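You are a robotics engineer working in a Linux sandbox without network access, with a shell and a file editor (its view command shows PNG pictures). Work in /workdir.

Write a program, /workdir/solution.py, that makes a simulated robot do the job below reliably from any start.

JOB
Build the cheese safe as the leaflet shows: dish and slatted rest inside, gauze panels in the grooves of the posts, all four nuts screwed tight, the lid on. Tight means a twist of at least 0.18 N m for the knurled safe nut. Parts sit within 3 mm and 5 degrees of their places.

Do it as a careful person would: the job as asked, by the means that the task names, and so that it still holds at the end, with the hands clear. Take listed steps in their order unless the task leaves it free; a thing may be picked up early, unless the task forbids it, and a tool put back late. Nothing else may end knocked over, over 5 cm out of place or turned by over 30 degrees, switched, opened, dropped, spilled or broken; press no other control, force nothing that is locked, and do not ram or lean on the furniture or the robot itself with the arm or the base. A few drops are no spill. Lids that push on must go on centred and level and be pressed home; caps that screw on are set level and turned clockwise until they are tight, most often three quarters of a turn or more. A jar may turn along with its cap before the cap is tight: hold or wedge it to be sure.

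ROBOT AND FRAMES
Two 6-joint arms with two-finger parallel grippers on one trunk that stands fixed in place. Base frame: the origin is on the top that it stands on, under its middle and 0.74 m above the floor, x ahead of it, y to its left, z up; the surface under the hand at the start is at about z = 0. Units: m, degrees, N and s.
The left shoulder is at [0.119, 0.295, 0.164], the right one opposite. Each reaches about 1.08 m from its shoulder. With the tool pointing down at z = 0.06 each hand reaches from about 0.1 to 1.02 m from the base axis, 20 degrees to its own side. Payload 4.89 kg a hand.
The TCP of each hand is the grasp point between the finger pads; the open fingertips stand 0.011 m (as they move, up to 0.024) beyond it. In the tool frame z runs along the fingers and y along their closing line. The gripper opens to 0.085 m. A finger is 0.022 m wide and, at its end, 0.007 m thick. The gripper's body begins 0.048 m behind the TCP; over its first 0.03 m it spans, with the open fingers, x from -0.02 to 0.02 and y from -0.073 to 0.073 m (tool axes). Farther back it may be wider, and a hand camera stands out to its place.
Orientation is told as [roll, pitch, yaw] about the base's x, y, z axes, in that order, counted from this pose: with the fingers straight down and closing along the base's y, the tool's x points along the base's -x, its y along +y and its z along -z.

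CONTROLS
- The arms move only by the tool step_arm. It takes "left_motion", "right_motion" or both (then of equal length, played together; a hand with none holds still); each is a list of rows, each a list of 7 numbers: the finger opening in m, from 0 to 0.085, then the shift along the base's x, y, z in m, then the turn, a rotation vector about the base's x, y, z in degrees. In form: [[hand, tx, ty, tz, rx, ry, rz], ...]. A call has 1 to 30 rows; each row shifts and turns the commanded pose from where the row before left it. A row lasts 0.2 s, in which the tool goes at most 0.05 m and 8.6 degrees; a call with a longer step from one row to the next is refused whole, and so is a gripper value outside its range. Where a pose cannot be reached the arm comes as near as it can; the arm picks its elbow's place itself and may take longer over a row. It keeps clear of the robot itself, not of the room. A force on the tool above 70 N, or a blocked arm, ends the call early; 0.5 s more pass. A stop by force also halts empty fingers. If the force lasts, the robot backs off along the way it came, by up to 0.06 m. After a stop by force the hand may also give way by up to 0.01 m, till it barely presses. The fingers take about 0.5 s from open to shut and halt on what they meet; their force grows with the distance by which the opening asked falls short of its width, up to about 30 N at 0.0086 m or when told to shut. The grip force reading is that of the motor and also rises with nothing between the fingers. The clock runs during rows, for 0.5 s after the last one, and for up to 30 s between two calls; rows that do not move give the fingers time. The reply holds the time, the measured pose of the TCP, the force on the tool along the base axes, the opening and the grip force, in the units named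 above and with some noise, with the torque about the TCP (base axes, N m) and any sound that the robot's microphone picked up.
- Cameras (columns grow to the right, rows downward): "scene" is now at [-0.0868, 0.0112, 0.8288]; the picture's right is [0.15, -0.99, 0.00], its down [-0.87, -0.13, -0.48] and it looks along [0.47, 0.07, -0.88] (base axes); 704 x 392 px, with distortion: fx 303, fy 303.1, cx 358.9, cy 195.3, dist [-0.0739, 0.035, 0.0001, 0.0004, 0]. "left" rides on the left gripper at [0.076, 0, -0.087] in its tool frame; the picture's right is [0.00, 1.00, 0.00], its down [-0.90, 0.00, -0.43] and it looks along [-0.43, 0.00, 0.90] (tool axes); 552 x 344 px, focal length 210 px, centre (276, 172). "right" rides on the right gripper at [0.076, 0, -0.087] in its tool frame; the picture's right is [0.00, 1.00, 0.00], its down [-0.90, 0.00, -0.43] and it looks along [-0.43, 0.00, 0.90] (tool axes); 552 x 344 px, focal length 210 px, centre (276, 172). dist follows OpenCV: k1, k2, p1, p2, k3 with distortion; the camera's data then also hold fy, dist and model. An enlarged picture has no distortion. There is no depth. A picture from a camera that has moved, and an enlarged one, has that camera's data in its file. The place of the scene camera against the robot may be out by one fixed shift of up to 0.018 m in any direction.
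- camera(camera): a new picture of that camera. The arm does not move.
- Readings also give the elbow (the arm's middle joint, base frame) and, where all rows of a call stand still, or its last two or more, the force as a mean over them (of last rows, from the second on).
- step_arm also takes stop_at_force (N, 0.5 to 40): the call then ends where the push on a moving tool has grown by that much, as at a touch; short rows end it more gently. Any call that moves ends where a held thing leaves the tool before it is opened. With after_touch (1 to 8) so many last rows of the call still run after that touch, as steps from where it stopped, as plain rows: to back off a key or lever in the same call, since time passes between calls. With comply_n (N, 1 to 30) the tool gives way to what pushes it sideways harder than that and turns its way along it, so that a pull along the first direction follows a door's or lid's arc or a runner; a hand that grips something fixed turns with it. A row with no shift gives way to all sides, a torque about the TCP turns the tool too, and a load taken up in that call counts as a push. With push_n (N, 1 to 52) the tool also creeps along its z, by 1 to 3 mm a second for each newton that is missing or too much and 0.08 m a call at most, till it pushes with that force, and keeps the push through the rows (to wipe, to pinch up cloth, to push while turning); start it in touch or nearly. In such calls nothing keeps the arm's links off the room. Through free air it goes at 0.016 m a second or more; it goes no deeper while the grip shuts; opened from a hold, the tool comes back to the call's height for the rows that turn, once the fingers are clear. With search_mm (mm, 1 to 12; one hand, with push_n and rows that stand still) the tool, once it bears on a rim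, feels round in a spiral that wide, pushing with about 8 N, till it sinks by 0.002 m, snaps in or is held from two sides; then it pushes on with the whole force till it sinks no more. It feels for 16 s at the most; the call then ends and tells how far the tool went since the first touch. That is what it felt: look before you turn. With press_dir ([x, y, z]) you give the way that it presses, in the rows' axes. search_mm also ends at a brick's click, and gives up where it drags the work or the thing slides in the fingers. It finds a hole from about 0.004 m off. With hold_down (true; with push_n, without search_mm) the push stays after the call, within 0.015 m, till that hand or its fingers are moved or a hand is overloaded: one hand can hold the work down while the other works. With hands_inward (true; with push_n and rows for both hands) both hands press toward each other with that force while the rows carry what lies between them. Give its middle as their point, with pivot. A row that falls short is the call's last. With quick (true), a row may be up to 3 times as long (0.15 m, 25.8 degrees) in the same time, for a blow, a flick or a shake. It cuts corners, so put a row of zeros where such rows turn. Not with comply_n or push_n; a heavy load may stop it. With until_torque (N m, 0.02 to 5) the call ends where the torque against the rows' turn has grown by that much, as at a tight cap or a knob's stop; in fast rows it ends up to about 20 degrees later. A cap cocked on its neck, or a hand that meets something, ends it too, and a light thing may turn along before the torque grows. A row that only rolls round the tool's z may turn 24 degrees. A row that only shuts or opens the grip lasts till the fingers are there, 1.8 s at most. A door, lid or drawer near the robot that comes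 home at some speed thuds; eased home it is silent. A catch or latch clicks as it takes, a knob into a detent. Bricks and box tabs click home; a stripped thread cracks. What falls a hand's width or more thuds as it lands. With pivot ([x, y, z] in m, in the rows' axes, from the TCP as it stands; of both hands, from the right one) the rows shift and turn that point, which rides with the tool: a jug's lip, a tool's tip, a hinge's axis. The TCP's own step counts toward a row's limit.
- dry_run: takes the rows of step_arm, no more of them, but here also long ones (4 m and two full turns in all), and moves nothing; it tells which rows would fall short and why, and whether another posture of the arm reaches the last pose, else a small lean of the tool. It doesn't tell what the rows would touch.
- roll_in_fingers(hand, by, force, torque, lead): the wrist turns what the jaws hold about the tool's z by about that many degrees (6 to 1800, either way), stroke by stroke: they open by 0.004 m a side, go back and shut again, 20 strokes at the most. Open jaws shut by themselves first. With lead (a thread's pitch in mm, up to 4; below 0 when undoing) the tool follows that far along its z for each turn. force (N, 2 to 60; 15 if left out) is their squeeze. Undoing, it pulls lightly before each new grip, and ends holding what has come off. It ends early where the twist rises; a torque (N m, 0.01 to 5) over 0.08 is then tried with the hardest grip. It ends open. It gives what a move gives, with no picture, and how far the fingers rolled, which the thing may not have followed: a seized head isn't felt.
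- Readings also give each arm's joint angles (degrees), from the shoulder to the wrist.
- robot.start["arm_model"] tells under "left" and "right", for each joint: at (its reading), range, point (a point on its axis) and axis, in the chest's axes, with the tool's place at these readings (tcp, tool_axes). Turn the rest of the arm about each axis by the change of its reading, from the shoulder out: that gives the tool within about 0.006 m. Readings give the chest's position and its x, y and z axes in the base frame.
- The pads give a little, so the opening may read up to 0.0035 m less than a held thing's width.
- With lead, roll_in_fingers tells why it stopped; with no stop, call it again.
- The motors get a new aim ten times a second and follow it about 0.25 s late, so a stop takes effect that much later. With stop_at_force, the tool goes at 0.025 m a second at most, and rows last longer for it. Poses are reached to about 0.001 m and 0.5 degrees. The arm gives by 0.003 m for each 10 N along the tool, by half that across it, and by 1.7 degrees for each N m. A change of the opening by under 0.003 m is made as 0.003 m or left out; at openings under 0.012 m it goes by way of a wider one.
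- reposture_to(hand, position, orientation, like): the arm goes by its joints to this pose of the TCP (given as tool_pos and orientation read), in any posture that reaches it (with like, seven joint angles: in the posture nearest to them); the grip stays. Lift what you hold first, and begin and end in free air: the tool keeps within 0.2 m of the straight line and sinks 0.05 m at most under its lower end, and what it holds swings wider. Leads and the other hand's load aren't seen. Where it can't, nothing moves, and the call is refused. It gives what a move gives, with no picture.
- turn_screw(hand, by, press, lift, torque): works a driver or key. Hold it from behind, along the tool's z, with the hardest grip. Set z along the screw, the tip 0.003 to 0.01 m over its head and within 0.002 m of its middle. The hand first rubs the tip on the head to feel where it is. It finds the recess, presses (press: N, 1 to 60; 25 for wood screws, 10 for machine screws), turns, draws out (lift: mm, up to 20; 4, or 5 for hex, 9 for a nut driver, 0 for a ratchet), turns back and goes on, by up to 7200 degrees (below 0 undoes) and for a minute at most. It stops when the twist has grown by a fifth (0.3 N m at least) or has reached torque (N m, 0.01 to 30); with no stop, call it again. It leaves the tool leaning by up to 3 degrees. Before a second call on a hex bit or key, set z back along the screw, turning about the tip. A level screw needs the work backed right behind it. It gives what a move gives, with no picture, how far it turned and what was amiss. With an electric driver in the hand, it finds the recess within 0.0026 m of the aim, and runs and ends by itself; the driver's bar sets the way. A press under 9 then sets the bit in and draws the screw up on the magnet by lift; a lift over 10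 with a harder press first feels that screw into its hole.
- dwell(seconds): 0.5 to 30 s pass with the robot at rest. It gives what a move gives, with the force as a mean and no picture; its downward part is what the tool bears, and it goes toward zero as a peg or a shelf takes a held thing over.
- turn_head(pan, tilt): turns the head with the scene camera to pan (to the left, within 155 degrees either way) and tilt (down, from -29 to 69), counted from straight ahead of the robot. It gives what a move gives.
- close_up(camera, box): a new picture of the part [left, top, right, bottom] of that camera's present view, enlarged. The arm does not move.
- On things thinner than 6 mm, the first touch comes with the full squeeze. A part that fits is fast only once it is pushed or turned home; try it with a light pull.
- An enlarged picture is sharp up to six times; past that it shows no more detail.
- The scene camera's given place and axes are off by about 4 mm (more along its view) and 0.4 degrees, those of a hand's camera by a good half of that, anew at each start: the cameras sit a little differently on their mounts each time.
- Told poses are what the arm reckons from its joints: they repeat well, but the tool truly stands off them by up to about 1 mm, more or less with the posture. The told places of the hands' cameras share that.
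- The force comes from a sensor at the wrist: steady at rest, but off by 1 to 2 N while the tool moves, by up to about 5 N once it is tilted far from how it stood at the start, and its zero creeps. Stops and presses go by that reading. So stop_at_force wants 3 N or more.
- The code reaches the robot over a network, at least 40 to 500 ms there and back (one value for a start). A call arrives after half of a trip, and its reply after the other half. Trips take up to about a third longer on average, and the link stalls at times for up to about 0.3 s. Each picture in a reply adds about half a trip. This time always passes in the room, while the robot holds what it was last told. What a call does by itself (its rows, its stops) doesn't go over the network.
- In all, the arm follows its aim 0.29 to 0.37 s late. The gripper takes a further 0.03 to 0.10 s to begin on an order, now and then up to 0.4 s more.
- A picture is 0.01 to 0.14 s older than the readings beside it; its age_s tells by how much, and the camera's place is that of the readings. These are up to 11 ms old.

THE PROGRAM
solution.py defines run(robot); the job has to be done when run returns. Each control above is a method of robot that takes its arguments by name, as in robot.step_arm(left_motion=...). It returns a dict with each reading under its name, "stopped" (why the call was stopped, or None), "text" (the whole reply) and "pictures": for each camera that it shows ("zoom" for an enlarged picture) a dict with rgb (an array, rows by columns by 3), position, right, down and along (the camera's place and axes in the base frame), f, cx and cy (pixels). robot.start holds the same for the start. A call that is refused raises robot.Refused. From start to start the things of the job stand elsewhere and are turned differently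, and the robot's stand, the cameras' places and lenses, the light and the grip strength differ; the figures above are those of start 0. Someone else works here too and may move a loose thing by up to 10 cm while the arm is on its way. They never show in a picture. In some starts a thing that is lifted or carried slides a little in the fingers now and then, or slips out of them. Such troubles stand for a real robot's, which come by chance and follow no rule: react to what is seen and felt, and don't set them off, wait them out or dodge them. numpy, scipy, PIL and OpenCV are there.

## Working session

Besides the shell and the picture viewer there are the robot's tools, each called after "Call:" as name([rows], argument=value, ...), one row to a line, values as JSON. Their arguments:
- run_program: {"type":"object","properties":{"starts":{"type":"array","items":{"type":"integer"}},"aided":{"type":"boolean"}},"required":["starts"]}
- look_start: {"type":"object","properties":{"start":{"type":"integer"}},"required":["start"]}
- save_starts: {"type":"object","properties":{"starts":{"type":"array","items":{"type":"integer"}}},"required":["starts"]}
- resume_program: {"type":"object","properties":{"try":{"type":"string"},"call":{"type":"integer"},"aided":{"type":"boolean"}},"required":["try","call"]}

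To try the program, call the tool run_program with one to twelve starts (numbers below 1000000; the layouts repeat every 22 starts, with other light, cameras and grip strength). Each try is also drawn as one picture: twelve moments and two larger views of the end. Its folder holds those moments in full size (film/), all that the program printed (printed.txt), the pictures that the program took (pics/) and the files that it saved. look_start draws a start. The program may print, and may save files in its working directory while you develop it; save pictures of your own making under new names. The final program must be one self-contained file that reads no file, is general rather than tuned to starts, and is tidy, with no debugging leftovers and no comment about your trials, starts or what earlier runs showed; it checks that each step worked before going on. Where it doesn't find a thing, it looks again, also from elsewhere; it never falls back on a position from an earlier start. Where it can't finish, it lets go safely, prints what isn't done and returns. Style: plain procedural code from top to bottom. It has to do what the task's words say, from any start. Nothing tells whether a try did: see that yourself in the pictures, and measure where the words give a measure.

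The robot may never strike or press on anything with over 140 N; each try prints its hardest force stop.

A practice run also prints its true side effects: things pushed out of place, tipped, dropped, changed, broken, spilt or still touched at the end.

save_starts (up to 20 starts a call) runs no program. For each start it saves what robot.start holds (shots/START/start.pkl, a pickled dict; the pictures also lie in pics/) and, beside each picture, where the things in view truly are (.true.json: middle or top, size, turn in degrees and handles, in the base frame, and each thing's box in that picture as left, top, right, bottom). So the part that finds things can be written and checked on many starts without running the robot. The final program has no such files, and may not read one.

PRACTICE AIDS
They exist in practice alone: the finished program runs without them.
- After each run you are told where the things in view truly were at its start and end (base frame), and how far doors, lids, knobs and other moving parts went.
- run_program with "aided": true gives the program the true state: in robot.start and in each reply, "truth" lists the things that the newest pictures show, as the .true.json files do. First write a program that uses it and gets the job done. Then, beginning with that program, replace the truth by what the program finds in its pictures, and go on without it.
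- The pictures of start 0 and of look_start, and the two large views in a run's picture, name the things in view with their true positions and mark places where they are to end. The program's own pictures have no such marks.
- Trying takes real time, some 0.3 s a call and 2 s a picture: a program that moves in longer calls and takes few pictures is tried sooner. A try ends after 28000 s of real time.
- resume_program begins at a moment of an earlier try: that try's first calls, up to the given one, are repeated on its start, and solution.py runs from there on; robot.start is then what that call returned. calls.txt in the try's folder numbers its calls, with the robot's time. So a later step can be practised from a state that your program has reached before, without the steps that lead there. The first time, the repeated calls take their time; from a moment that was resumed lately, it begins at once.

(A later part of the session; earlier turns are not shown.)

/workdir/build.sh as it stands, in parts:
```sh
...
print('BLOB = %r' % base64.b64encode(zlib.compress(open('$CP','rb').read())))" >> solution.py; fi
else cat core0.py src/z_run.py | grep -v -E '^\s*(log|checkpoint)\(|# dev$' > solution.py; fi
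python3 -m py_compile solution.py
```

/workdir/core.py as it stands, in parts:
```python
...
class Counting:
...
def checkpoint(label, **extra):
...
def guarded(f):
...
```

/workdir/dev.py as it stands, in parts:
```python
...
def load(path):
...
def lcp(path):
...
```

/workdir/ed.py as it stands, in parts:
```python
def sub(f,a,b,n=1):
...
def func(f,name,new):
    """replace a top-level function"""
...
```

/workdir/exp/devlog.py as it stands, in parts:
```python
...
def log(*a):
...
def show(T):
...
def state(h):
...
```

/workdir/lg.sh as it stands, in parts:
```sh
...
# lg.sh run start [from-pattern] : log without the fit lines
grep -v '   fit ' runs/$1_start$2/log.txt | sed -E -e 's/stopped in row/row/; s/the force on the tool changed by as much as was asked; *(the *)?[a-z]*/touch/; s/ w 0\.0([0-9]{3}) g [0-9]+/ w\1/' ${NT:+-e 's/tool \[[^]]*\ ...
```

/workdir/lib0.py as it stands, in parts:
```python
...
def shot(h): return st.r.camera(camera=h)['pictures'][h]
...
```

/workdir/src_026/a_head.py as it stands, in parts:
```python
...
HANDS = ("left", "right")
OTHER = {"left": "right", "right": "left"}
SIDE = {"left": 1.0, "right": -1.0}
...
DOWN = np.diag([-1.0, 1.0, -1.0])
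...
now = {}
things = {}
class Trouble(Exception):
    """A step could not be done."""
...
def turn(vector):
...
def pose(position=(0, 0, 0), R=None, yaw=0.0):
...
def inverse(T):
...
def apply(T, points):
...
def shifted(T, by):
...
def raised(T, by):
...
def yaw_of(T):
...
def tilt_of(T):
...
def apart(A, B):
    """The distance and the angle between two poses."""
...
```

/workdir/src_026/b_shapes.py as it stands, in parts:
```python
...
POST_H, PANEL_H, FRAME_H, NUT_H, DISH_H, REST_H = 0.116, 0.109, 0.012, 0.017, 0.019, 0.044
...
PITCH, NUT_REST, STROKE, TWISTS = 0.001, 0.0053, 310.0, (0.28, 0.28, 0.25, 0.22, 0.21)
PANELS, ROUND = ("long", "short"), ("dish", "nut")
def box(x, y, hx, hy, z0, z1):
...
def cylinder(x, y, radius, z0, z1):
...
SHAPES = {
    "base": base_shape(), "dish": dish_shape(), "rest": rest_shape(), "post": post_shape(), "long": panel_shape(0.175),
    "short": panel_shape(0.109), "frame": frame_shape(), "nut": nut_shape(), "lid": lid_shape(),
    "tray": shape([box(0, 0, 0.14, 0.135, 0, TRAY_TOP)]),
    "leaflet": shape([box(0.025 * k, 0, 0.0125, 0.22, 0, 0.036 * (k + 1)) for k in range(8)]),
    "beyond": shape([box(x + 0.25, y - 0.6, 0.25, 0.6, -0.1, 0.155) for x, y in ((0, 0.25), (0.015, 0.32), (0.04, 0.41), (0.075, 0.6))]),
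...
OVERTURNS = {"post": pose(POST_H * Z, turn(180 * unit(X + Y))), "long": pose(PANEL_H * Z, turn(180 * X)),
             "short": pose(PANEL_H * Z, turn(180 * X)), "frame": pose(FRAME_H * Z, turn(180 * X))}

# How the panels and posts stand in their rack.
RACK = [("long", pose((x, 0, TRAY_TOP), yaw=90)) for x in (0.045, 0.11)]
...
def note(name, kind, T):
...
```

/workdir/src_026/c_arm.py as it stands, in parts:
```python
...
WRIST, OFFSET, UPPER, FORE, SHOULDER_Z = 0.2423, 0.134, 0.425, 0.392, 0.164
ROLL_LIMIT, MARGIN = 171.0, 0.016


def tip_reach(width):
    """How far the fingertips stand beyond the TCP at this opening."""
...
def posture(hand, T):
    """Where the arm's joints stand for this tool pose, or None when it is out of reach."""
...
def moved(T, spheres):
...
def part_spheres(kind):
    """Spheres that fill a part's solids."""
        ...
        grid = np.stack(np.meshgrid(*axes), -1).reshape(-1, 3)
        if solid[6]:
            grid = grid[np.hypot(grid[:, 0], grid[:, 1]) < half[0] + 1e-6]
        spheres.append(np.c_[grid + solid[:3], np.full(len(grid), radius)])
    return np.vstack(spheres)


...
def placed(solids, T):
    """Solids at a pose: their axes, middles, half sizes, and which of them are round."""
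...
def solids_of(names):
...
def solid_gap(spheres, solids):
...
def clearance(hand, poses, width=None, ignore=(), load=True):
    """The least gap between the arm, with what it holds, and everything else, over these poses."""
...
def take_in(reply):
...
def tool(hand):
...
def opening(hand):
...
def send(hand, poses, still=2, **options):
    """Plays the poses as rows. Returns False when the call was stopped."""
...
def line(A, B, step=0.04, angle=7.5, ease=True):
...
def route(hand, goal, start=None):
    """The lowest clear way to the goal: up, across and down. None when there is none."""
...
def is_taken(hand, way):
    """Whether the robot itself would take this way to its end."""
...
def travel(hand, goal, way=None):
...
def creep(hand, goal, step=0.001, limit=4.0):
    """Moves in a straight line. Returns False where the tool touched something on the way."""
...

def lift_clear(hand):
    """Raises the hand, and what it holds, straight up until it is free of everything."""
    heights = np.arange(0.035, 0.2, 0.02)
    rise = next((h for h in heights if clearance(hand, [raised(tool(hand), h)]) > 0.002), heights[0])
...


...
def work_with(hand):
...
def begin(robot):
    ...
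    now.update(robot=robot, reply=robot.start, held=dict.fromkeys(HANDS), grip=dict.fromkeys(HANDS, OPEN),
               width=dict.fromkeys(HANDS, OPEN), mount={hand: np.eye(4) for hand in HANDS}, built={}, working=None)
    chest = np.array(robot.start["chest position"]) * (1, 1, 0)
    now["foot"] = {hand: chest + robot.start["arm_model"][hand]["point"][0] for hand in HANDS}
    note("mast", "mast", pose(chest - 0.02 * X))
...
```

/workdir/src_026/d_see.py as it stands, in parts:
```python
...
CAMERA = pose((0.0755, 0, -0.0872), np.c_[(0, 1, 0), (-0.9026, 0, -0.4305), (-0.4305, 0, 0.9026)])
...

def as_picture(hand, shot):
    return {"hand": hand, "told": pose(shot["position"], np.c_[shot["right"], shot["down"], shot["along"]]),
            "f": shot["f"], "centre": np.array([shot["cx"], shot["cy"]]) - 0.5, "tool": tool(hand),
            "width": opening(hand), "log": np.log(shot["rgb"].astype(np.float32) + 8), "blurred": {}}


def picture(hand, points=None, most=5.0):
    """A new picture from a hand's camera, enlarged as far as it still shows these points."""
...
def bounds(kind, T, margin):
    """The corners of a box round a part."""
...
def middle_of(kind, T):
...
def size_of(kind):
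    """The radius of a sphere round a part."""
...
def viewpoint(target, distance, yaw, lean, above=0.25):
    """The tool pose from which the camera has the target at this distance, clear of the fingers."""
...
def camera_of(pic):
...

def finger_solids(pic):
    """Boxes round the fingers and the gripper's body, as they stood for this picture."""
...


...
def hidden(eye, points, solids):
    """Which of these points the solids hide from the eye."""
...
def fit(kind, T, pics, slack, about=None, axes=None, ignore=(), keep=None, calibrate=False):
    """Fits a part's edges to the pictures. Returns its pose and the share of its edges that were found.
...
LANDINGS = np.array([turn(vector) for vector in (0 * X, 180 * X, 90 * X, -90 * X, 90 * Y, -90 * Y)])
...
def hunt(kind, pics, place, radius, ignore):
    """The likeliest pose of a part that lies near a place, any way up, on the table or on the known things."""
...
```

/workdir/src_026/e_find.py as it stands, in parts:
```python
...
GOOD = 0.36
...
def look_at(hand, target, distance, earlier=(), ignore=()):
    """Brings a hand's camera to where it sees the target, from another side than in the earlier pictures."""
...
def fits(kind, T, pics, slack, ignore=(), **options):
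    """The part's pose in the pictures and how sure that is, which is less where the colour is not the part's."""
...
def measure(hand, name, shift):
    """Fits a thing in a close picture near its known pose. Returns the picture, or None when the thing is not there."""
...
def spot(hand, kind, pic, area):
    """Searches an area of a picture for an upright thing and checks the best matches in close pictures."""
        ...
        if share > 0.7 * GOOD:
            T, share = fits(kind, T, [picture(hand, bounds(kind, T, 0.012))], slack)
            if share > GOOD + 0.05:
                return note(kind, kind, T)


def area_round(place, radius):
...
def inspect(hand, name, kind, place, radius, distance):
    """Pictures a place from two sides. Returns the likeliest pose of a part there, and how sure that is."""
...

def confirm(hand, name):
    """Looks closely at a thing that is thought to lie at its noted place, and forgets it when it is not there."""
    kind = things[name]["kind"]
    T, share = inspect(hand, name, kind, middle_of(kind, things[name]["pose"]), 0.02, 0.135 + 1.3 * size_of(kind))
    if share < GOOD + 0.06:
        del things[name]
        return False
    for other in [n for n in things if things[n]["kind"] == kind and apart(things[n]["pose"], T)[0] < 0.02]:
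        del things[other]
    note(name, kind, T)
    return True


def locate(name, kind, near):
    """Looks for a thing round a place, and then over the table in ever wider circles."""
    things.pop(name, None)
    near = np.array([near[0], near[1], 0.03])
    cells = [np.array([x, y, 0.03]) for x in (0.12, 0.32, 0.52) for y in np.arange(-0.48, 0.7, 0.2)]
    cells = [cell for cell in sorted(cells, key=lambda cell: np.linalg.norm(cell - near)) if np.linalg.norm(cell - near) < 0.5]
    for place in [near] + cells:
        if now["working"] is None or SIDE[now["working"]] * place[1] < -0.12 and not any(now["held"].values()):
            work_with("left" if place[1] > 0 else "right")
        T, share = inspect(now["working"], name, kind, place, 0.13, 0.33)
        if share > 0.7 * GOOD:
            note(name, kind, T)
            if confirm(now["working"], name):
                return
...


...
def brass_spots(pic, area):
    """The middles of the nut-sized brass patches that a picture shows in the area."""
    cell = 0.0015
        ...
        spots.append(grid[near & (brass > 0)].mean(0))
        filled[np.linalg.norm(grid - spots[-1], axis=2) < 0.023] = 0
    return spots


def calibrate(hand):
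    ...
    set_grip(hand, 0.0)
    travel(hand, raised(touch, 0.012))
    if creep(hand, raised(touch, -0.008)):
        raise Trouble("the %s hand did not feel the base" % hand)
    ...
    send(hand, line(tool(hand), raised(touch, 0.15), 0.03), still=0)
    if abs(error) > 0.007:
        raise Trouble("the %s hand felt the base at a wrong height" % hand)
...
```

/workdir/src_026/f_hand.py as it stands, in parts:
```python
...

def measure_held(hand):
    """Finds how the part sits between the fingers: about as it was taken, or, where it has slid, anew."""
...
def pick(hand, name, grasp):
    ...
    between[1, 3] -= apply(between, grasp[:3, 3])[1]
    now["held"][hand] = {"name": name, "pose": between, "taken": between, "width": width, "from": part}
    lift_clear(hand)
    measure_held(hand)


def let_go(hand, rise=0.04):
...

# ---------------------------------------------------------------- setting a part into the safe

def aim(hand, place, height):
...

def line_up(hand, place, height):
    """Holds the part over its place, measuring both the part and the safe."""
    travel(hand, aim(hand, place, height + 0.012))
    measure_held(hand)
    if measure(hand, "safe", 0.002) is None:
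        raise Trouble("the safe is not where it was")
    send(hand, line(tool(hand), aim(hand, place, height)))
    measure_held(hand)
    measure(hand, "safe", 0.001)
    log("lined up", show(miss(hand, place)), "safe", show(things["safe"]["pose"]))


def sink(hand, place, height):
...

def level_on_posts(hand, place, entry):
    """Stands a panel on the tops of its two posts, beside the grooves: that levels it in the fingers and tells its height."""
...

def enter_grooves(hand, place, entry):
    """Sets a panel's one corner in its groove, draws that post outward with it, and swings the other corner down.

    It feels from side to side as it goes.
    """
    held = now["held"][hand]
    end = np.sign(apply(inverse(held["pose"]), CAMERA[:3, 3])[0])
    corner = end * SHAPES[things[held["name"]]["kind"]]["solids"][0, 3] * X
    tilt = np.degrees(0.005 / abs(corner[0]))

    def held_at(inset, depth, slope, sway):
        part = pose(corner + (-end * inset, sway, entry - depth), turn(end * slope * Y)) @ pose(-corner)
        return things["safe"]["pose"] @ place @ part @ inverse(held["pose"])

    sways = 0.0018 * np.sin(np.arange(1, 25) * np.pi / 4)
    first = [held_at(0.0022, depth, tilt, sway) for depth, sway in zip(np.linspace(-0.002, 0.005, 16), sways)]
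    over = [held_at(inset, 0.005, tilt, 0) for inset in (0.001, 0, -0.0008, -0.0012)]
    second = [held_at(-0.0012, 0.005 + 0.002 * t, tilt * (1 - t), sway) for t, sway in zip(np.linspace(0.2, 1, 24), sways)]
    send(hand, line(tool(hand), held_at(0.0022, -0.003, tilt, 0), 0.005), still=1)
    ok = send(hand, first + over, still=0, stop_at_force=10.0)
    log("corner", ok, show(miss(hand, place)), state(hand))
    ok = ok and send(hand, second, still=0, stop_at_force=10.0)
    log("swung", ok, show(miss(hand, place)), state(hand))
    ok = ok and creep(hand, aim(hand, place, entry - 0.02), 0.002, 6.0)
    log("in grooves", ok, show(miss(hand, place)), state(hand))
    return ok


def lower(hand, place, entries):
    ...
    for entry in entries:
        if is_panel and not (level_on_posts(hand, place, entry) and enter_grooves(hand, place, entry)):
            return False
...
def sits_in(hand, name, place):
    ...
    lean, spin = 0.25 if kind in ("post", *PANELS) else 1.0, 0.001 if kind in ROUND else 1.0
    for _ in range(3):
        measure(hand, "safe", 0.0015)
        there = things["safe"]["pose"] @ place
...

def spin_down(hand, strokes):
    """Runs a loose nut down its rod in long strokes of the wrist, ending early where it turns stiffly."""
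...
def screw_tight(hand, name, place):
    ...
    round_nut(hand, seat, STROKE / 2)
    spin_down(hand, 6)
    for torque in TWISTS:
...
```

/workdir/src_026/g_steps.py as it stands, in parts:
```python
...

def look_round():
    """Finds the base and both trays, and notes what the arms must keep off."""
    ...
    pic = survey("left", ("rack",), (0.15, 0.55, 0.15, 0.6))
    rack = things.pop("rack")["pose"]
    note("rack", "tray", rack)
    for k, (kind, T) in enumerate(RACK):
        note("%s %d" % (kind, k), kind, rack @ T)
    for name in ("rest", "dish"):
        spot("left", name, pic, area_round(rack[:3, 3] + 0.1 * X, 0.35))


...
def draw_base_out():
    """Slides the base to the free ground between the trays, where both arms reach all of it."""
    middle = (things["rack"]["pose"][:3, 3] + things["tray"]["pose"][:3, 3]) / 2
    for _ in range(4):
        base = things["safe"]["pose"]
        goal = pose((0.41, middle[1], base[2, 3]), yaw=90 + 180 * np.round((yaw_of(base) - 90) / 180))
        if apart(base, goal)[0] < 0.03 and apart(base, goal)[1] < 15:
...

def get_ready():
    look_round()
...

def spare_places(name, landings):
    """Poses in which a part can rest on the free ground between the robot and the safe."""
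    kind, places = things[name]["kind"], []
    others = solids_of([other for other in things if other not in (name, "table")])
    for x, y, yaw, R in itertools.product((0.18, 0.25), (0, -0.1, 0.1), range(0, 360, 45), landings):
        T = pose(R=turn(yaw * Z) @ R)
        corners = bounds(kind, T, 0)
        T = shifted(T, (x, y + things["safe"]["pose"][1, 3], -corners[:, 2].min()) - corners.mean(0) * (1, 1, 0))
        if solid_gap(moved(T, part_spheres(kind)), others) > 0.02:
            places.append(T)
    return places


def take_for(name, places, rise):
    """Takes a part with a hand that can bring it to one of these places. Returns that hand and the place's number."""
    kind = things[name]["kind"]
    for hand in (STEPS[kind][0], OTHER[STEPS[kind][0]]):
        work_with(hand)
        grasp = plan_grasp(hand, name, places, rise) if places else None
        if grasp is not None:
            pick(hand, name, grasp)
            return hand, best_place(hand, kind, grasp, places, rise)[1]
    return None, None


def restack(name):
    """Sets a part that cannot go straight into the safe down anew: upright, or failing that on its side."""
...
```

```bash
cd /workdir && grep -h -E 'stroke|rolled|at nut' runs/026_start184/log.txt runs/026_start187/log.txt | sed -E 's/stopped in row/row/; s/the held thing left the tool/LEFT/' | cut -c1-210 | head -50
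```

```text
 853.2 at nut [-0.0 -0.1 -0.2 | -0.1 0.1 0.0] tool [343.8 -54.6 174.0 | 0.2 -0.1 -170.6] F [0.3, -0.2, -0.4] T [0.02, 0.05, -0.01] w 0.0373 g 0
 857.7 stroke None tool [343.6 -54.3 173.4 | -0.2 0.1 -120.3] F [-0.3, 4.6, 1.6] T [0.0, -0.03, 0.01] w 0.0267 g 20
 866.6 stroke row 14 (right hand): LEFT; the commanded pose is now the measured one tool [343.4 -55.3 173.1 | -0.1 -0.1 -85.5] F [-0.4, -0.5, -0.4] T [0.02, 0.02, 0.02] w 0.0265 g 17
 916.4 rolled 720.0 None tool [343.1 -55.2 171.6 | -0.4 0.5 -85.2] F [-0.1, -0.1, -0.7] T [0.0, -0.01, -0.03] w 0.0389 g 0 
 927.8 at nut [-0.2 -0.1 -0.9 | -0.2 0.0 -0.2] tool [344.0 -55.2 174.6 | 0.2 0.2 33.8] F [-0.1, -0.2, 0.0] T [0.01, 0.0, -0.03] w 0.0359 g 0
 978.8 rolled 720.0 None tool [343.1 -55.0 172.8 | 0.6 0.3 33.9] F [-0.2, -0.8, -0.8] T [0.09, -0.02, -0.01] w 0.0408 g 0 
 987.3 at nut [-0.4 -0.5 0.3 | -0.1 0.1 -0.3] tool [343.8 -55.5 173.4 | 0.1 0.2 33.9] F [-0.5, -0.9, -1.1] T [0.11, -0.05, 0.01] w 0.0367 g 0
1013.2 rolled 199.0 the twist at the wrist rose to the torque asked for tool [342.6 -56.3 172.4 | 0.1 -0.1 61.7] F [-0.1, -0.9, -0.5] T [0.11, 0.0, -0.01] w 0.0400 g 0 
1066.1 at nut [0.2 0.3 -0.4 | 0.2 0.2 -0.2] tool [332.6 132.5 174.7 | -0.4 -0.2 -154.1] F [-0.8, -0.3, -0.1] T [0.0, -0.1, 0.0] w 0.0373 g 0
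1070.8 stroke row 15 (right hand): LEFT; the commanded pose is now the measured one tool [333.3 132.7 173.9 | -0.2 -0.2 -104.4] F [-0.2, -0.3, 0.2] T [0.1, -0.05, 0.01] w 0.0248 g 2
1120.7 rolled 720.0 None tool [332.9 132.4 171.9 | -0.1 0.5 -104.7] F [-0.5, -0.9, -0.5] T [0.12, -0.06, -0.02] w 0.0381 g 0 
1132.9 at nut [-0.2 -0.1 -0.4 | 0.0 -0.2 -0.1] tool [333.8 131.9 174.5 | 0.3 0.1 49.6] F [-0.3, -0.7, -0.1] T [0.09, -0.04, -0.02] w 0.0359 g 0
1184.2 rolled 720.0 None tool [332.3 131.1 172.7 | 0.7 0.4 49.3] F [-0.8, -0.3, -0.5] T [0.04, -0.1, -0.04] w 0.0408 g 0 
1192.5 at nut [0.0 -0.8 -0.3 | 0.1 0.1 -0.2] tool [333.8 130.6 174.3 | 0.2 0.4 49.8] F [-0.6, 0.0, -0.5] T [-0.02, -0.07, -0.02] w 0.0356 g 0
1231.5 rolled 470.0 the twist at the wrist rose to the torque asked for tool [333.0 131.1 173.3 | 0.2 0.5 -11.6] F [-0.4, -0.4, 0.0] T [0.04, -0.05, -0.02] w 0.0405 g 0 
1285.0 at nut [-0.1 -0.3 0.3 | 0.2 -0.0 -0.0] tool [469.4 -51.2 173.5 | -0.1 -0.4 -178.4] F [-0.2, -0.1, -0.4] T [-0.01, -0.03, -0.01] w 0.0373 g 0
1289.0 stroke row 13 (right hand): LEFT; the commanded pose is now the measured one tool [469.1 -52.1 172.8 | -0.2 0.2 -58.1] F [-1.4, -0.6, 0.2] T [0.04, -0.11, 0.0] w 0.0267 g 20
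1340.0 rolled 720.0 None tool [467.9 -51.6 171.3 | -0.3 0.5 -57.9] F [-1.0, -0.1, -0.2] T [0.0, -0.15, -0.01] w 0.0400 g 0 
1350.4 at nut [-0.8 0.2 0.0 | -0.3 0.4 0.1] tool [469.2 -51.2 173.2 | 0.4 0.7 29.2] F [-0.9, 0.1, 0.1] T [-0.04, -0.13, 0.0] w 0.0359 g 0
1401.1 rolled 720.0 None tool [468.0 -51.7 171.5 | 0.7 1.2 29.5] F [-0.5, 0.4, 0.2] T [-0.08, -0.05, -0.01] w 0.0381 g 0 
1410.2 at nut [0.0 0.6 -0.0 | -0.2 0.2 0.1] tool [467.6 -51.9 173.2 | 0.3 0.5 29.0] F [-1.4, -0.3, -0.6] T [0.01, -0.18, 0.01] w 0.0359 g 0
1457.9 rolled 534.0 the twist at the wrist rose to the torque asked for tool [466.5 -52.9 171.4 | 0.2 0.6 15.9] F [-0.9, -0.2, -0.2] T [-0.01, -0.1, -0.02] w 0.0381 g 0 
1524.7 at nut [0.4 -0.4 -0.1 | -0.2 -0.3 0.0] tool [459.1 136.4 174.3 | 0.2 -0.6 -163.4] F [-0.7, -0.2, -0.6] T [0.0, -0.09, 0.01] w 0.0373 g 0
1527.4 stroke row 9 (right hand): LEFT; the commanded pose is now the measured one tool [459.1 136.4 172.9 | 0.0 0.6 52.9] F [-0.6, 0.2, -1.2] T [0.04, -0.02, 0.02] w 0.0248 g 12
1577.8 rolled 720.0 None tool [459.1 136.8 170.6 | -0.2 1.5 52.7] F [-0.6, -0.5, -0.3] T [0.06, -0.06, -0.01] w 0.0381 g 0 
1586.3 at nut [-0.5 -0.6 0.0 | -0.1 0.2 -0.1] tool [460.5 136.2 174.0 | 0.4 0.4 44.3] F [-0.3, -0.3, -0.5] T [0.03, -0.03, -0.02] w 0.0359 g 0
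1637.9 rolled 720.0 None tool [459.1 135.7 172.5 | 1.1 0.1 43.7] F [-0.2, -0.3, -0.5] T [0.01, -0.03, -0.02] w 0.0381 g 0 
1647.2 at nut [-0.1 0.0 -0.6 | 0.2 -0.2 -0.0] tool [460.2 136.3 174.6 | 0.1 0.0 44.2] F [-0.6, 0.1, 0.0] T [-0.04, -0.07, -0.01] w 0.0359 g 0
1696.3 rolled 650.0 the twist at the wrist rose to the torque asked for tool [459.5 136.5 172.6 | 0.2 0.6 -14.7] F [-0.3, -0.6, -0.1] T [0.06, -0.02, -0.01] w 0.0383 g 0 
 750.4 at nut [0.6 0.4 0.7 | 0.3 -0.3 0.2] tool [347.4 142.1 173.7 | -0.6 -0.5 -153.5] F [-0.6, 0.3, 0.4] T [-0.06, -0.1, 0.01] w 0.0354 g 0
 753.6 stroke row 12 (right hand): LEFT; the commanded pose is now the measured one tool [346.8 142.4 173.1 | 0.4 0.5 21.2] F [-0.4, 0.8, 0.4] T [-0.14, -0.04, -0.02] w 0.0269 g 8
 805.5 rolled 720.0 None tool [346.4 142.3 171.0 | 0.5 0.4 21.6] F [-0.7, 0.5, -0.3] T [-0.08, -0.11, 0.01] w 0.0401 g 0 
 815.1 at nut [-0.1 -0.1 0.2 | -0.3 -0.4 -0.0] tool [347.0 142.0 174.0 | 0.6 -0.3 50.6] F [-0.3, 0.5, 0.0] T [-0.09, -0.06, 0.01] w 0.0360 g 0
 867.8 rolled 720.0 None tool [346.2 142.1 172.2 | 0.5 -0.3 51.0] F [-0.4, 1.1, 0.0] T [-0.17, -0.07, 0.01] w 0.0405 g 0 
 876.2 at nut [0.3 -0.6 0.0 | -0.2 0.1 0.2] tool [346.6 141.1 174.3 | 0.5 0.2 50.5] F [-0.5, 0.6, 0.1] T [-0.09, -0.08, 0.01] w 0.0364 g 0
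 924.4 rolled 598.0 the twist at the wrist rose to the torque asked for tool [346.1 141.8 172.6 | 0.4 0.4 42.3] F [-0.4, 0.6, -0.1] T [-0.09, -0.07, 0.02] w 0.0391 g 0 
 978.1 at nut [0.4 -0.3 -0.2 | -0.2 -0.1 0.2] tool [471.9 -47.2 173.3 | 0.0 -0.2 -177.7] F [0.0, 1.2, 0.0] T [-0.18, -0.02, 0.03] w 0.0357 g 0
 982.2 stroke None tool [472.0 -47.2 172.7 | -0.2 -0.2 -127.6] F [0.3, 0.7, 0.5] T [-0.13, -0.08, 0.06] w 0.0265 g 20
 990.6 stroke None tool [471.9 -47.4 172.2 | -0.5 -0.4 -127.6] F [-0.3, 0.9, 0.3] T [-0.19, -0.09, 0.06] w 0.0269 g 21
 999.4 stroke None tool [471.9 -47.1 171.8 | -0.5 -0.3 -127.7] F [0.5, 1.4, -0.3] T [-0.22, -0.07, 0.05] w 0.0269 g 20
1007.4 stroke None tool [471.7 -47.3 171.5 | -0.3 -0.3 -127.8] F [0.7, 1.0, -0.7] T [-0.13, -0.05, 0.06] w 0.0265 g 20
1015.6 stroke None tool [471.4 -47.5 172.4 | -0.3 -0.1 -127.5] F [-1.2, 0.4, 0.2] T [-0.01, -0.21, 0.01] w 0.0248 g 40
1024.5 stroke None tool [471.7 -47.3 172.3 | -0.3 -0.3 -127.9] F [-0.4, 0.9, 0.1] T [-0.08, -0.1, 0.05] w 0.0248 g 40
1054.9 rolled 311.0 the twist at the wrist rose to the torque asked for tool [471.8 -47.4 172.5 | 0.2 0.3 34.8] F [-0.5, 1.0, -1.0] T [-0.16, -0.08, 0.02] w 0.0381 g 0 
1109.7 at nut [-0.1 -0.3 0.2 | -0.3 0.1 0.0] tool [347.1 -47.3 173.4 | 0.3 0.0 -169.8] F [0.0, 1.3, -0.3] T [-0.21, -0.03, 0.04] w 0.0347 g 0
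1114.0 stroke None tool [346.9 -47.3 172.4 | 0.1 -0.2 -119.7] F [-0.1, 0.4, -0.3] T [-0.16, -0.02, 0.02] w 0.0265 g 19
1120.6 stroke row 7 (right hand): LEFT; the commanded pose is now the measured one tool [347.0 -47.0 172.7 | 0.0 0.0 78.6] F [0.1, 0.9, -0.4] T [-0.17, -0.04, 0.05] w 0.0269 g 16
1161.9 rolled 720.0 None tool [346.3 -47.5 170.4 | 0.5 -0.3 -101.7] F [-0.7, 1.4, -0.1] T [-0.22, -0.12, 0.02] w 0.0405 g 0 
1173.8 at nut [-0.1 0.1 0.1 | 0.0 0.1 -0.4] tool [346.6 -47.0 173.4 | 0.0 0.1 34.6] F [-0.4, 1.6, -0.3] T [-0.25, -0.08, 0.03] w 0.0364 g 0
1225.3 rolled 720.0 None tool [346.4 -47.0 172.3 | 0.5 0.7 34.2] F [-0.7, 1.7, -0.2] T [-0.27, -0.14, 0.03] w 0.0408 g 0 
```

```bash
cd /workdir && python3 t13.py 2>&1 | grep -E '^1|52 ' | cut -c1-260
```

```text
177 [410.1 49.3 0.6 | 0.1 -0.0 90.2] [409.1 91.1 195.2 | 179.7 -0.2 -179.9]
   left 52 az45 r25 p7 c77 g218 | az59 r30 p15 c56 g254 | az75 r36 p24 c35 g254 | az89 r40 p35 c13 g254 | az105 r41 p50 c-11 g254 | az150 r-171 p-43 c-1000 g254
   right -40 az-150 r-21 p57 c51 g221 | az-135 r12 p29 c102 g221 | az-120 r52 p0 c86 g221 | az-105 r82 p-8 c85 g221 | az-90 r100 p-8 c85 g221 | az-75 r115 p-4 c85 g221 | az-60 r126 p0 c86 g221 | az-45 r136 p5 c89 g221
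   right 52 az-150 r154 p67 c50 g254 | az-135 r-161 p16 c96 g254 | az-105 r-70 p-27 c50 g254 | az-89 r-59 p-20 c84 g254 | az-75 r-49 p-12 c84 g254 | az-59 r-40 p-5 c85 g254 | az-45 r-32 p1 c79 g254
178 [410.6 148.5 1.5 | -0.0 0.1 90.3] [409.6 190.3 197.2 | -179.8 -0.1 -179.6]
   left 52 az29 r14 p6 c87 g100 | az45 r19 p15 c76 g152 | az59 r23 p25 c60 g197 | az75 r27 p35 c41 g234 | az89 r29 p47 c16 g227 | az105 r28 p63 c-16 g231 | az119 r15 p95 c-23 g112
   right 52 az-150 r149 p74 c-34 g254 | az-135 r176 p50 c-1000 g254 | az-119 r-149 p16 c102 g254 | az-105 r-111 p-1 c102 g254 | az-89 r-84 p-3 c102 g254 | az-75 r-65 p0 c102 g254 | az-59 r-51 p4 c102 g254 | az-45 r-40 p9 c80 g254
181 [409.9 0.0 0.8 | 0.0 0.1 89.7] [410.1 42.3 194.9 | 180.0 -0.1 179.8]
   left 52 az45 r28 p3 c102 g251 | az59 r35 p10 c102 g254 | az75 r42 p18 c97 g254 | az89 r49 p28 c75 g254 | az105 r53 p39 c-5 g254 | az150 r-160 p-60 c83 g254
   right 52 az-150 r160 p60 c78 g254 | az-105 r-53 p-39 c-5 g254 | az-89 r-49 p-28 c79 g254 | az-75 r-42 p-18 c102 g254 | az-59 r-35 p-10 c102 g254 | az-45 r-28 p-3 c94 g250
```

```bash
cd /workdir && cat > /tmp/e1.py <<'E'
import sys; sys.path.insert(0,'/workdir')
from ed import *
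# --- arms
sub('c_arm.py','''        if solid[6]:
            grid = grid[np.hypot(grid[:, 0], grid[:, 1]) < half[0] + 1e-6]
''','''        if solid[6]:
            grid[:, :2] *= np.minimum(half[0] / (np.hypot(grid[:, :1], grid[:, 1:2]) + 1e-9), 1)
''')
func('c_arm.py','park','''
def site():
    """The free ground between the trays, where both arms reach all of the safe."""
    return np.array([0.41, (things["rack"]["pose"][1, 3] + things["tray"]["pose"][1, 3]) / 2, 0])


def park(hand):
    """Takes an arm out of the other's way; where it can, so that its camera watches the site from the side."""
    goals = [viewpoint(site() + 0.15 * Z, 0.44, yaw, 52) for yaw in WATCH[hand]]
    goals += [pose((0.5, site()[1] + SIDE[hand] * aside, 0.37), DOWN) for aside in (0.4, 0.35, 0.3, 0.25, 0.2, 0.15)]
    for goal in goals:
        way = clearance(hand, [goal]) > 0.015 and route(hand, goal)
        if way and is_taken(hand, way):
            return travel(hand, goal, way)
''')
sub('c_arm.py','''ROLL_LIMIT, MARGIN = 171.0, 0.016
''','''ROLL_LIMIT, MARGIN = 171.0, 0.016
WATCH = {"left": (70, 60), "right": (-48, -60)}
''')
# --- pictures
sub('d_see.py','''"centre": np.array([shot["cx"], shot["cy"]]) - 0.5, "tool": tool(hand),
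            "width": opening(hand), "log": np.log(shot["rgb"].astype(np.float32) + 8), "blurred": {}}''',
'''"centre": np.array([shot["cx"], shot["cy"]]) - 0.5, "hands": hand_solids(),
            "log": np.log(shot["rgb"].astype(np.float32) + 8), "blurred": {}}''')
func('d_see.py','finger_solids','')
sub('d_see.py','''def as_picture(hand, shot):''','''def hand_solids():
    """Boxes round the fingers and the bodies of both grippers, as they stand."""
    each = []
    for hand in HANDS:
        w, tip = opening(hand) / 2, tip_reach(opening(hand))
        rows = [box(0, 0, 0.022, 0.042, -0.11, -0.047), cylinder(0, 0, 0.04, -0.28, -0.11)]
        for s in (-1, 1):
            rows += [box(0, s * (w + 0.0035), 0.012, 0.0043, tip - 0.04, tip + 0.001),
                     box(0, s * (w + 0.0065), 0.0095, 0.0075, tip - 0.04, tip - 0.004),
                     box(0, s * (w + 0.015), 0.017, 0.018, tip - 0.062, tip - 0.036),
                     box(0, s * (w / 2 + 0.036), 0.021, w / 2 + 0.03, -0.1, tip - 0.052)]
        each.append(placed(np.array(rows), tool(hand)))
    return [np.concatenate(column) for column in zip(*each)]


def as_picture(hand, shot):''')
sub('d_see.py','finger_solids(pic)','pic["hands"]',3)
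sub('g_steps.py','''    middle = (things["rack"]["pose"][:3, 3] + things["tray"]["pose"][:3, 3]) / 2
    for _ in range(4):
        base = things["safe"]["pose"]
        goal = pose((0.41, middle[1], base[2, 3]), yaw=''','''    for _ in range(4):
        base = things["safe"]["pose"]
        goal = pose(site() + base[2, 3] * Z, yaw=''')
sub('g_steps.py','"""Slides the base to the free ground between the trays, where both arms reach all of it."""','"""Slides the base to the site."""')
# --- measuring what is held
func('f_hand.py','measure_held','''
def side_view(hand, name):
    """The idle hand's picture of a held part, set right by where that camera sees the safe. None when it does not see it."""
    safe = things["safe"]["pose"]
    seen, share = fits("safe", safe, [picture(OTHER[hand], bounds("safe", safe, 0.008))], (0.002,) * 3 + (0.15,) * 3, ["safe"])
    if share < 0.8 * GOOD:
        return None
    pic = picture(OTHER[hand], bounds(things[name]["kind"], things[name]["pose"], 0.015))
    pic["told"] = safe @ inverse(seen) @ pic["told"]
    log("side view", show(inverse(safe) @ seen), "%.2f" % share)
    return pic


def measure_held(hand):
    """Finds how the part sits between the fingers, over the safe: about as before, or, where it has slid, anew."""
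    held = now["held"][hand]
    name = held["name"]
    kind, before = things[name]["kind"], things[name]["pose"]
    pics = [pic for pic in (picture(hand, bounds(kind, before, 0.008)), side_view(hand, name)) if pic]
    T, sag, spin = tool(hand), 1.2 if kind in ("frame", "lid") else 0.4, 1.5 if kind == "lid" else 0.3
    options = {"axes": T[:3, :3], "about": apply(T, (0, 0, 0.012))}
    part, share = fits(kind, before, pics, (0.001, 0.0005, 0.001, sag, sag, spin), [name], **options)
    slid, slid_share = fits(kind, before, pics, (0.003, 0.0005, 0.004, sag, 4.0, spin), [name], **options)
    log("held", name, show(inverse(T) @ part @ inverse(held["pose"])), "%.2f" % share, "wide", show(inverse(T) @ slid @ inverse(held["pose"])), "%.2f" % slid_share, "SLID" * int(slid_share > share + 0.03))
    if slid_share > share + (0.03 if len(pics) > 1 else 0.1):
        part, share = slid, slid_share
    if share > 0.8 * GOOD:
        held["pose"], things[name]["pose"] = inverse(T) @ part, part
    keep_pics(name, pics)  # dev
''')
sub('f_hand.py','''"pose": between, "taken": between, "width": width, "from": part}
    lift_clear(hand)
    measure_held(hand)
''','''"pose": between, "width": width, "from": part}
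    lift_clear(hand)
''')
func('f_hand.py','line_up','''
def line_up(hand, place, height):
    """Holds the part over its place, measuring both the safe and the part."""
    travel(hand, aim(hand, place, height + 0.012))
    if measure(hand, "safe", 0.002) is None:
        raise Trouble("the safe is not where it was")
    measure_held(hand)
    send(hand, line(tool(hand), aim(hand, place, height)))
    measure(hand, "safe", 0.001)
    measure_held(hand)
    log("lined up", show(miss(hand, place)), "safe", show(things["safe"]["pose"]))
''')
func('f_hand.py','level_on_posts','')
func('f_hand.py','enter_grooves','''
def enter_grooves(hand, place, entry):
    """Sets a panel's one corner in its groove, draws that post outward with it, and swings the other corner down.

    It feels from side to side as it goes.
    """
    held = now["held"][hand]
    end = np.sign(apply(inverse(held["pose"]), CAMERA[:3, 3])[0])
    corner = end * SHAPES[things[held["name"]]["kind"]]["solids"][0, 3] * X
    tilt = np.degrees(0.005 / abs(corner[0]))

    def held_at(inset, depth, slope, sway):
        part = pose(corner + (-end * inset, sway, entry - depth), turn(end * slope * Y)) @ pose(-corner)
        return things["safe"]["pose"] @ place @ part @ inverse(held["pose"])

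    sways = 0.002 * np.sin(np.arange(1, 25) * np.pi / 4)
    first = [held_at(0.0022, depth, tilt, sway) for depth, sway in zip(np.linspace(-0.0015, 0.005, 24), sways)]
    over = [held_at(inset, 0.005, tilt, 0) for inset in (0.001, 0, -0.0008, -0.0015)]
    second = [held_at(-0.0015, 0.005 + 0.002 * t, tilt * (1 - t), sway) for t, sway in zip(np.linspace(0.2, 1, 24), sways)]
    down = [held_at(inset, 0.008, 0, 0) for inset in (-0.0008, 0)]
    ok = send(hand, line(tool(hand), held_at(0.0022, -0.003, tilt, 0), 0.005) + first + over + second + down, still=1, stop_at_force=8.0)
    log("swung", ok, show(miss(hand, place)), state(hand))
    ok = ok and creep(hand, aim(hand, place, entry - 0.02), 0.002, 5.0)
    log("in grooves", ok, show(miss(hand, place)), state(hand))
    if not ok:  # dev
        keep_pics("stuck", [picture(hand, bounds("safe", things["safe"]["pose"], 0.008)), picture(OTHER[hand], bounds(things[held["name"]]["kind"], things[held["name"]]["pose"], 0.015))])  # dev
    return ok
''')
sub('f_hand.py','not (level_on_posts(hand, place, entry) and enter_grooves(hand, place, entry))','not enter_grooves(hand, place, entry)')
func('f_hand.py','spin_down','''
def spin_down(hand, angle):
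    """Runs a loose nut down its rod in long strokes of the wrist, ending early where it turns stiffly."""
    wide = now["grip"][hand]
    while angle > 100:
        first, axis = posture(hand, tool(hand))["roll"], tool(hand)[:3, 2]
        forth = [[0.016, 0, 0, 0, 0, 0, 0], [0.016, 0, 0, -0.001, 0, 0, 0]] + [[0.016, 0, 0, 0, *(STROKE / 13 * axis).tolist()]] * 13
        stopped = take_in(now["robot"].step_arm(**{hand + "_motion": forth}, until_torque=0.12))["stopped"]
        turned = first - posture(hand, tool(hand))["roll"]
        log("stroke", "%.0f" % turned, stopped, state(hand))
        angle -= max(turned, 100)
        if stopped and "left the tool" not in stopped:
            return
        if angle > 100:
            back = [[wide, 0, 0, 0, 0, 0, 0], [wide, 0, 0, 0.001, 0, 0, 0]] + [[wide, 0, 0, 0, *(-turned / 13 * axis).tolist()]] * 13
            take_in(now["robot"].step_arm(**{hand + "_motion": back}))
''')
sub('f_hand.py','spin_down(hand, 6)','spin_down(hand, 6 * STROKE)')
sub('f_hand.py','''# ---------------------------------------------------------------- setting a part into the safe
''','''def spare_places(name, landings):
    """Poses in which a part can rest on the free ground between the robot and the safe."""
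    kind, places = things[name]["kind"], []
    others = solids_of([other for other in things if other not in (name, "table")])
    for x, y, yaw, R in itertools.product((0.18, 0.25), (0, -0.1, 0.1), range(0, 360, 45), landings):
        T = pose(R=turn(yaw * Z) @ R)
        corners = bounds(kind, T, 0)
        T = shifted(T, (x, y + site()[1], -corners[:, 2].min()) - corners.mean(0) * (1, 1, 0))
        if solid_gap(moved(T, part_spheres(kind)), others) > 0.02:
            places.append(T)
    return places


def put_back(hand):
    """Frees the hand: the part goes back to where it came from, or onto free ground, or else straight down until it touches."""
    held = now["held"][hand]
    lift_clear(hand)
    for place in [held["from"]] + spare_places(held["name"], LANDINGS):
        if route(hand, raised(place @ inverse(held["pose"]), 0.03)):
            return put_down(hand, place)
    creep(hand, raised(tool(hand), -tool(hand)[2, 3]), 0.004, 4.0)
    let_go(hand)


# ---------------------------------------------------------------- setting a part into the safe
''')
func('g_steps.py','spare_places','')
sub('g_steps.py','''        lift_clear(hand)
        put_down(hand, now["held"][hand]["from"])
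''','''        put_back(hand)
''')
sub('z_run.py','''                lift_clear(hand)
                put_down(hand, now["held"][hand]["from"])
''','''                put_back(hand)
''')
sub('g_steps.py','''    for _ in range(3):
        line_up(''','''    for _ in range(6 if kind in PANELS else 3):
        line_up(''')
E
python3 /tmp/e1.py && cat >> exp/devlog.py <<'E'
KEPT = [0]
def keep_pics(name, pics, force=False):
    if not (force or name[:4] in ("long", "shor", "stuc")): return
    KEPT[0] += 1
    out = []
    for pic in pics:
        q = {k: v for k, v in pic.items() if k not in ("log", "blurred", "tints")}
        q["jpg"] = cv2.imencode(".jpg", np.clip(np.exp(pic["log"]) - 8 + 0.5, 0, 255).astype(np.uint8)[:, :, ::-1], [1, 95])[1]
        out.append(q)
    f = "k_%03d_%s.pkl" % (KEPT[0], name.replace(" ", ""))
    pickle.dump(dict(pics=out, things=things, now={k: v for k, v in now.items() if k not in ("robot", "reply")}, reply={k: v for k, v in now["reply"].items() if k != "pictures"}, cloth=SHAPES.get("cloth"), extra=name), open(f, "wb"))
    log("kept", f)
E
cat >> dev.py <<'E'
def lk(path):
    lcp(path); P=pickle.load(open(path,'rb'))['pics']
    for p in P:
        p['rgb']=cv2.imdecode(p['jpg'],1)[:,:,::-1].copy(); p['log']=np.log(p['rgb'].astype(np.float32)+8); p['blurred']={}
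    return P
E
./build.sh src/z_run.py && echo ok
```

```text
ok
```

```bash
cd /workdir && cat > /tmp/e2.py <<'E'
import sys; sys.path.insert(0,'/workdir')
from ed import *
sub('e_find.py','''            T, share = fits(kind, T, [picture(hand, bounds(kind, T, 0.012))], slack)
            if share > GOOD + 0.05:
                return note(kind, kind, T)
''','''            close = picture(hand, bounds(kind, T, 0.012))
            T, share = fits(kind, T, [close], slack)
            if share > GOOD + 0.05:
                now["first seen"][kind] = close
                return note(kind, kind, T)
''')
sub('c_arm.py','built={}, working=None)\n','built={}, working=None)\n    now["first seen"] = {}\n')
func('e_find.py','inspect','''
def two_views(hand, name, kind, place, radius, distance):
    """Pictures a place from two sides."""
    corners, pics = place + (radius + 0.8 * size_of(kind)) * np.array(list(itertools.product((-1, 1), (-1, 1), (-0.3, 0.3)))), []
    for _ in range(2):
        if look_at(hand, place, distance, pics, [name]):
            pics.append(picture(hand, corners))
    return pics


def identify(name, kind, pics, place, radius):
    """The likeliest pose of a part round a place, any way up, and how sure that is."""
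    if not pics:
        return None, 0.0
    T, options = hunt(kind, pics, place, radius, [name]), []
    for T in (T, T @ NUT_TURNED_OVER) if kind == "nut" else (T,):
        for lean in (5, 2):
            T, share = fits(kind, T, pics, (0.002,) * 3 + (lean,) * 3, [name])
        gap = solid_gap(moved(T, part_spheres(kind)), solids_of([other for other in things if other not in (name, "cloth")]))
        log("option", show(T), "%.2f gap %.1f" % (share, gap * 1e3))
        options.append((share - 25 * np.clip(abs(gap), 0.0015, 0.005), share, T))
    _, share, T = max(options, key=lambda option: option[0])
    if kind in OVERTURNS and T[2, 2] < 0:
        T = T @ OVERTURNS[kind]
    if kind in ROUND:
        T[:3, :3] = turn(np.degrees(np.arctan2(T[1, 2], T[0, 2])) * Z) @ turn(tilt_of(T) * Y)
    if tilt_of(T) < 6:
        level, level_share = fits(kind, pose(T[:3, 3], yaw=yaw_of(T)), pics, (0.002,) * 3 + (0.01, 0.01, 1), [name])
        T, share = (level, level_share) if level_share > share - 0.05 else (T, share)
    log("inspected", name, len(pics), show(T), "%.2f" % share, "hunt %.2f" % now["hunt"][0])
    keep_pics(name, pics, now.get("keep"))  # dev
    return T, share
''')
func('e_find.py','confirm','''
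def confirm(hand, name):
    """Looks closely at a thing that is thought to lie at its noted place, and forgets it when it is not there."""
    kind = things[name]["kind"]
    place = middle_of(kind, things[name]["pose"])
    T, share = identify(name, kind, two_views(hand, name, kind, place, 0.02, 0.135 + 1.3 * size_of(kind)), place, 0.02)
    if share < GOOD + 0.06:
        del things[name]
        return False
    for other in [n for n in things if things[n]["kind"] == kind and apart(things[n]["pose"], T)[0] < 0.02]:
        del things[other]
    note(name, kind, T)
    return True


def guesses(name, kind, pics, place):
    """Poses round a place at which these pictures may show a part, the likeliest first."""
    spots = [spot for pic in pics for spot in brass_spots(pic, area_round(place, 0.2))] if kind == "nut" else []
    log("spots", np.round(spots, 3).tolist())
    twice = [(a + b) / 2 for a, b in itertools.combinations(spots, 2) if np.linalg.norm(a - b) < 0.02]
    once = [a for a in spots if all(np.linalg.norm(a - b) > 0.02 for b in twice)]
    T, share = identify(name, kind, pics, place, 0.13)
    return [pose(spot * (1, 1, 0)) for spot in twice] + [T] * int(share > 0.8 * GOOD) + [pose(spot * (1, 1, 0)) for spot in once[:2]]
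''')
sub('e_find.py','''        T, share = inspect(now["working"], name, kind, place, 0.13, 0.33)
        if share > 0.7 * GOOD:
            note(name, kind, T)
''','''        for T in guesses(name, kind, two_views(now["working"], name, kind, place, 0.13, 0.33), place):
            note(name, kind, T)
''')
sub('e_find.py','''    """The middles of the nut-sized brass patches that a picture shows in the area."""''','''    """The middles of the nut-sized brass patches that a picture shows in the area, but for those of known things."""''')
sub('e_find.py','''        filled[np.linalg.norm(grid - spots[-1], axis=2) < 0.023] = 0
    return spots
''','''        filled[np.linalg.norm(grid - spots[-1], axis=2) < 0.023] = 0
    known = solids_of([name for name in things if things[name]["kind"] in ("nut", "safe")])
    return [spot for spot in spots if not hidden(camera_of(pic)[:3, 3], spot[None], known)[0]]
''')
sub('e_find.py','''    travel(hand, raised(touch, 0.012))
    if creep(hand, raised(touch, -0.008)):''','''    travel(hand, raised(touch, 0.018))
    if creep(hand, raised(touch, -0.015)):''')
sub('e_find.py','abs(error) > 0.007','abs(error) > 0.014')
sub('b_shapes.py','''# How the panels and posts stand''','''NUT_TURNED_OVER = pose((NUT_H + 0.005) * Z, turn(180 * X))

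# How the panels and posts stand''')
sub('b_shapes.py','''turn(180 * X))}

NUT_TURNED''','''turn(180 * X))}
NUT_TURNED''')
sub('g_steps.py','''    rack = things.pop("rack")["pose"]
    note("rack", "tray", rack)
    for k, (kind, T) in enumerate(RACK):
        note("%s %d" % (kind, k), kind, rack @ T)
    for name in ("rest", "dish"):
        spot("left", name, pic, area_round(rack[:3, 3] + 0.1 * X, 0.35))
''','''    note_rack(things["rack"]["pose"])
    for name in ("rest", "dish"):
        spot("left", name, pic, area_round(things["rack"]["pose"][:3, 3] + 0.1 * X, 0.35))
''')
sub('g_steps.py','''def look_round():''','''def note_rack(rack):
    note("rack", "tray", rack)
    for k, (kind, T) in enumerate(RACK):
        note("%s %d" % (kind, k), kind, rack @ T)


def look_round():''')
func('g_steps.py','get_ready','''
def prepare(hand, names):
    """Calibrates a hand's camera, and corrects the poses of the things that it has found before."""
    work_with(hand)
    try:
        calibrate(hand)
    except Trouble as trouble:
        log("TROUBLE", trouble)
        locate("safe", "safe", things["safe"]["pose"][:3, 3])
        calibrate(hand)
    for name in names:
        if name in things:
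            pics = [now["first seen"].pop(name)]
            things[name]["pose"], _ = fit(name, things[name]["pose"], pics, (0.004,) * 3 + (0.3,) * 3, ignore=list(things))
            log("refit", name, show(things[name]["pose"]), "%.2f" % _)


def get_ready():
    look_round()
    prepare("right", ("frame", "lid"))
    draw_base_out()
    prepare("left", ("rack", "rest"))
    note_rack(things["rack"]["pose"])
    now["first seen"].clear()  # dev
''')
E
python3 /tmp/e2.py && ./build.sh src/z_run.py && echo ok; cat exp/n3.py | head -40
```

```text
ok
def run(robot):
    ex = restore(robot, BLOB)
    things["furniture"]["pose"] = pose(things["tray"]["pose"][:3, 3] + (0.335, 0.335, 0))
    now["working"] = "right"
    for n in [n for n in things if n.startswith("brass")]: things["nut" + n[5:]] = things.pop(n)
    def body():
        for kind in ["frame", "nut"]:
            install(kind)
        hand = "right"
        seat = list(now["built"].values())[-1][1]
        picture(hand); log([t for t in now["robot"].last["truth"] if "nut" in t["name"]])
        for tq in (0.2, 0.4, 0.6, 0.9):
            if tq == 0.2: round_nut(hand, seat, 0)
            r = take_in(now["robot"].roll_in_fingers(hand=hand, by=60, force=15, torque=tq, lead=1.0))
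            log(tq, r["fingers rolled"], r["stopped"], r.get("sound"), state(hand))
            picture(hand); log([(t["yaw"], t["centre"]) for t in now["robot"].last["truth"] if t["name"] == "cheese safe base" or "nut" in t["name"] and t["centre"][2] > 0.1])
    guarded(body)
```

```bash
cd /workdir && cat > exp/a1.py <<'E'
def nut_truth():
    picture(now["working"])
    log("TRUTH", [(np.round(np.array(t["centre"]) * 1e3, 1).tolist(), t.get("tilt")) for t in now["robot"].last["truth"] if "nut" in t["name"]])

def screw_tight(hand, name, place):
    return place

def sits_in(hand, name, place):
    return True

def run(robot):
    robot = Counting(robot)
    begin(robot)
    def body():
        get_ready()
        checkpoint("ready")
        now["keep"] = True
        log("known", [(n, show(t["pose"])) for n, t in things.items() if t["kind"] == "nut"])
        for k in range(3):
            install("nut")
        name = next_part("nut")
        nut_truth()
        for landings in (LANDINGS[2:], LANDINGS[1:2]):
            places = spare_places(name, landings)
            hand, number = take_for(name, places, 0.04)
            if hand is None:
                log("cannot"); break
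            put_down(hand, places[number])
            log("PUT", show(places[number]))
            locate(name, "nut", middle_of("nut", things[name]["pose"]))
            nut_truth()
        install("nut")
        print("done")
    guarded(body)
E
./build.sh exp/a1.py
```

```text
(no output)
```

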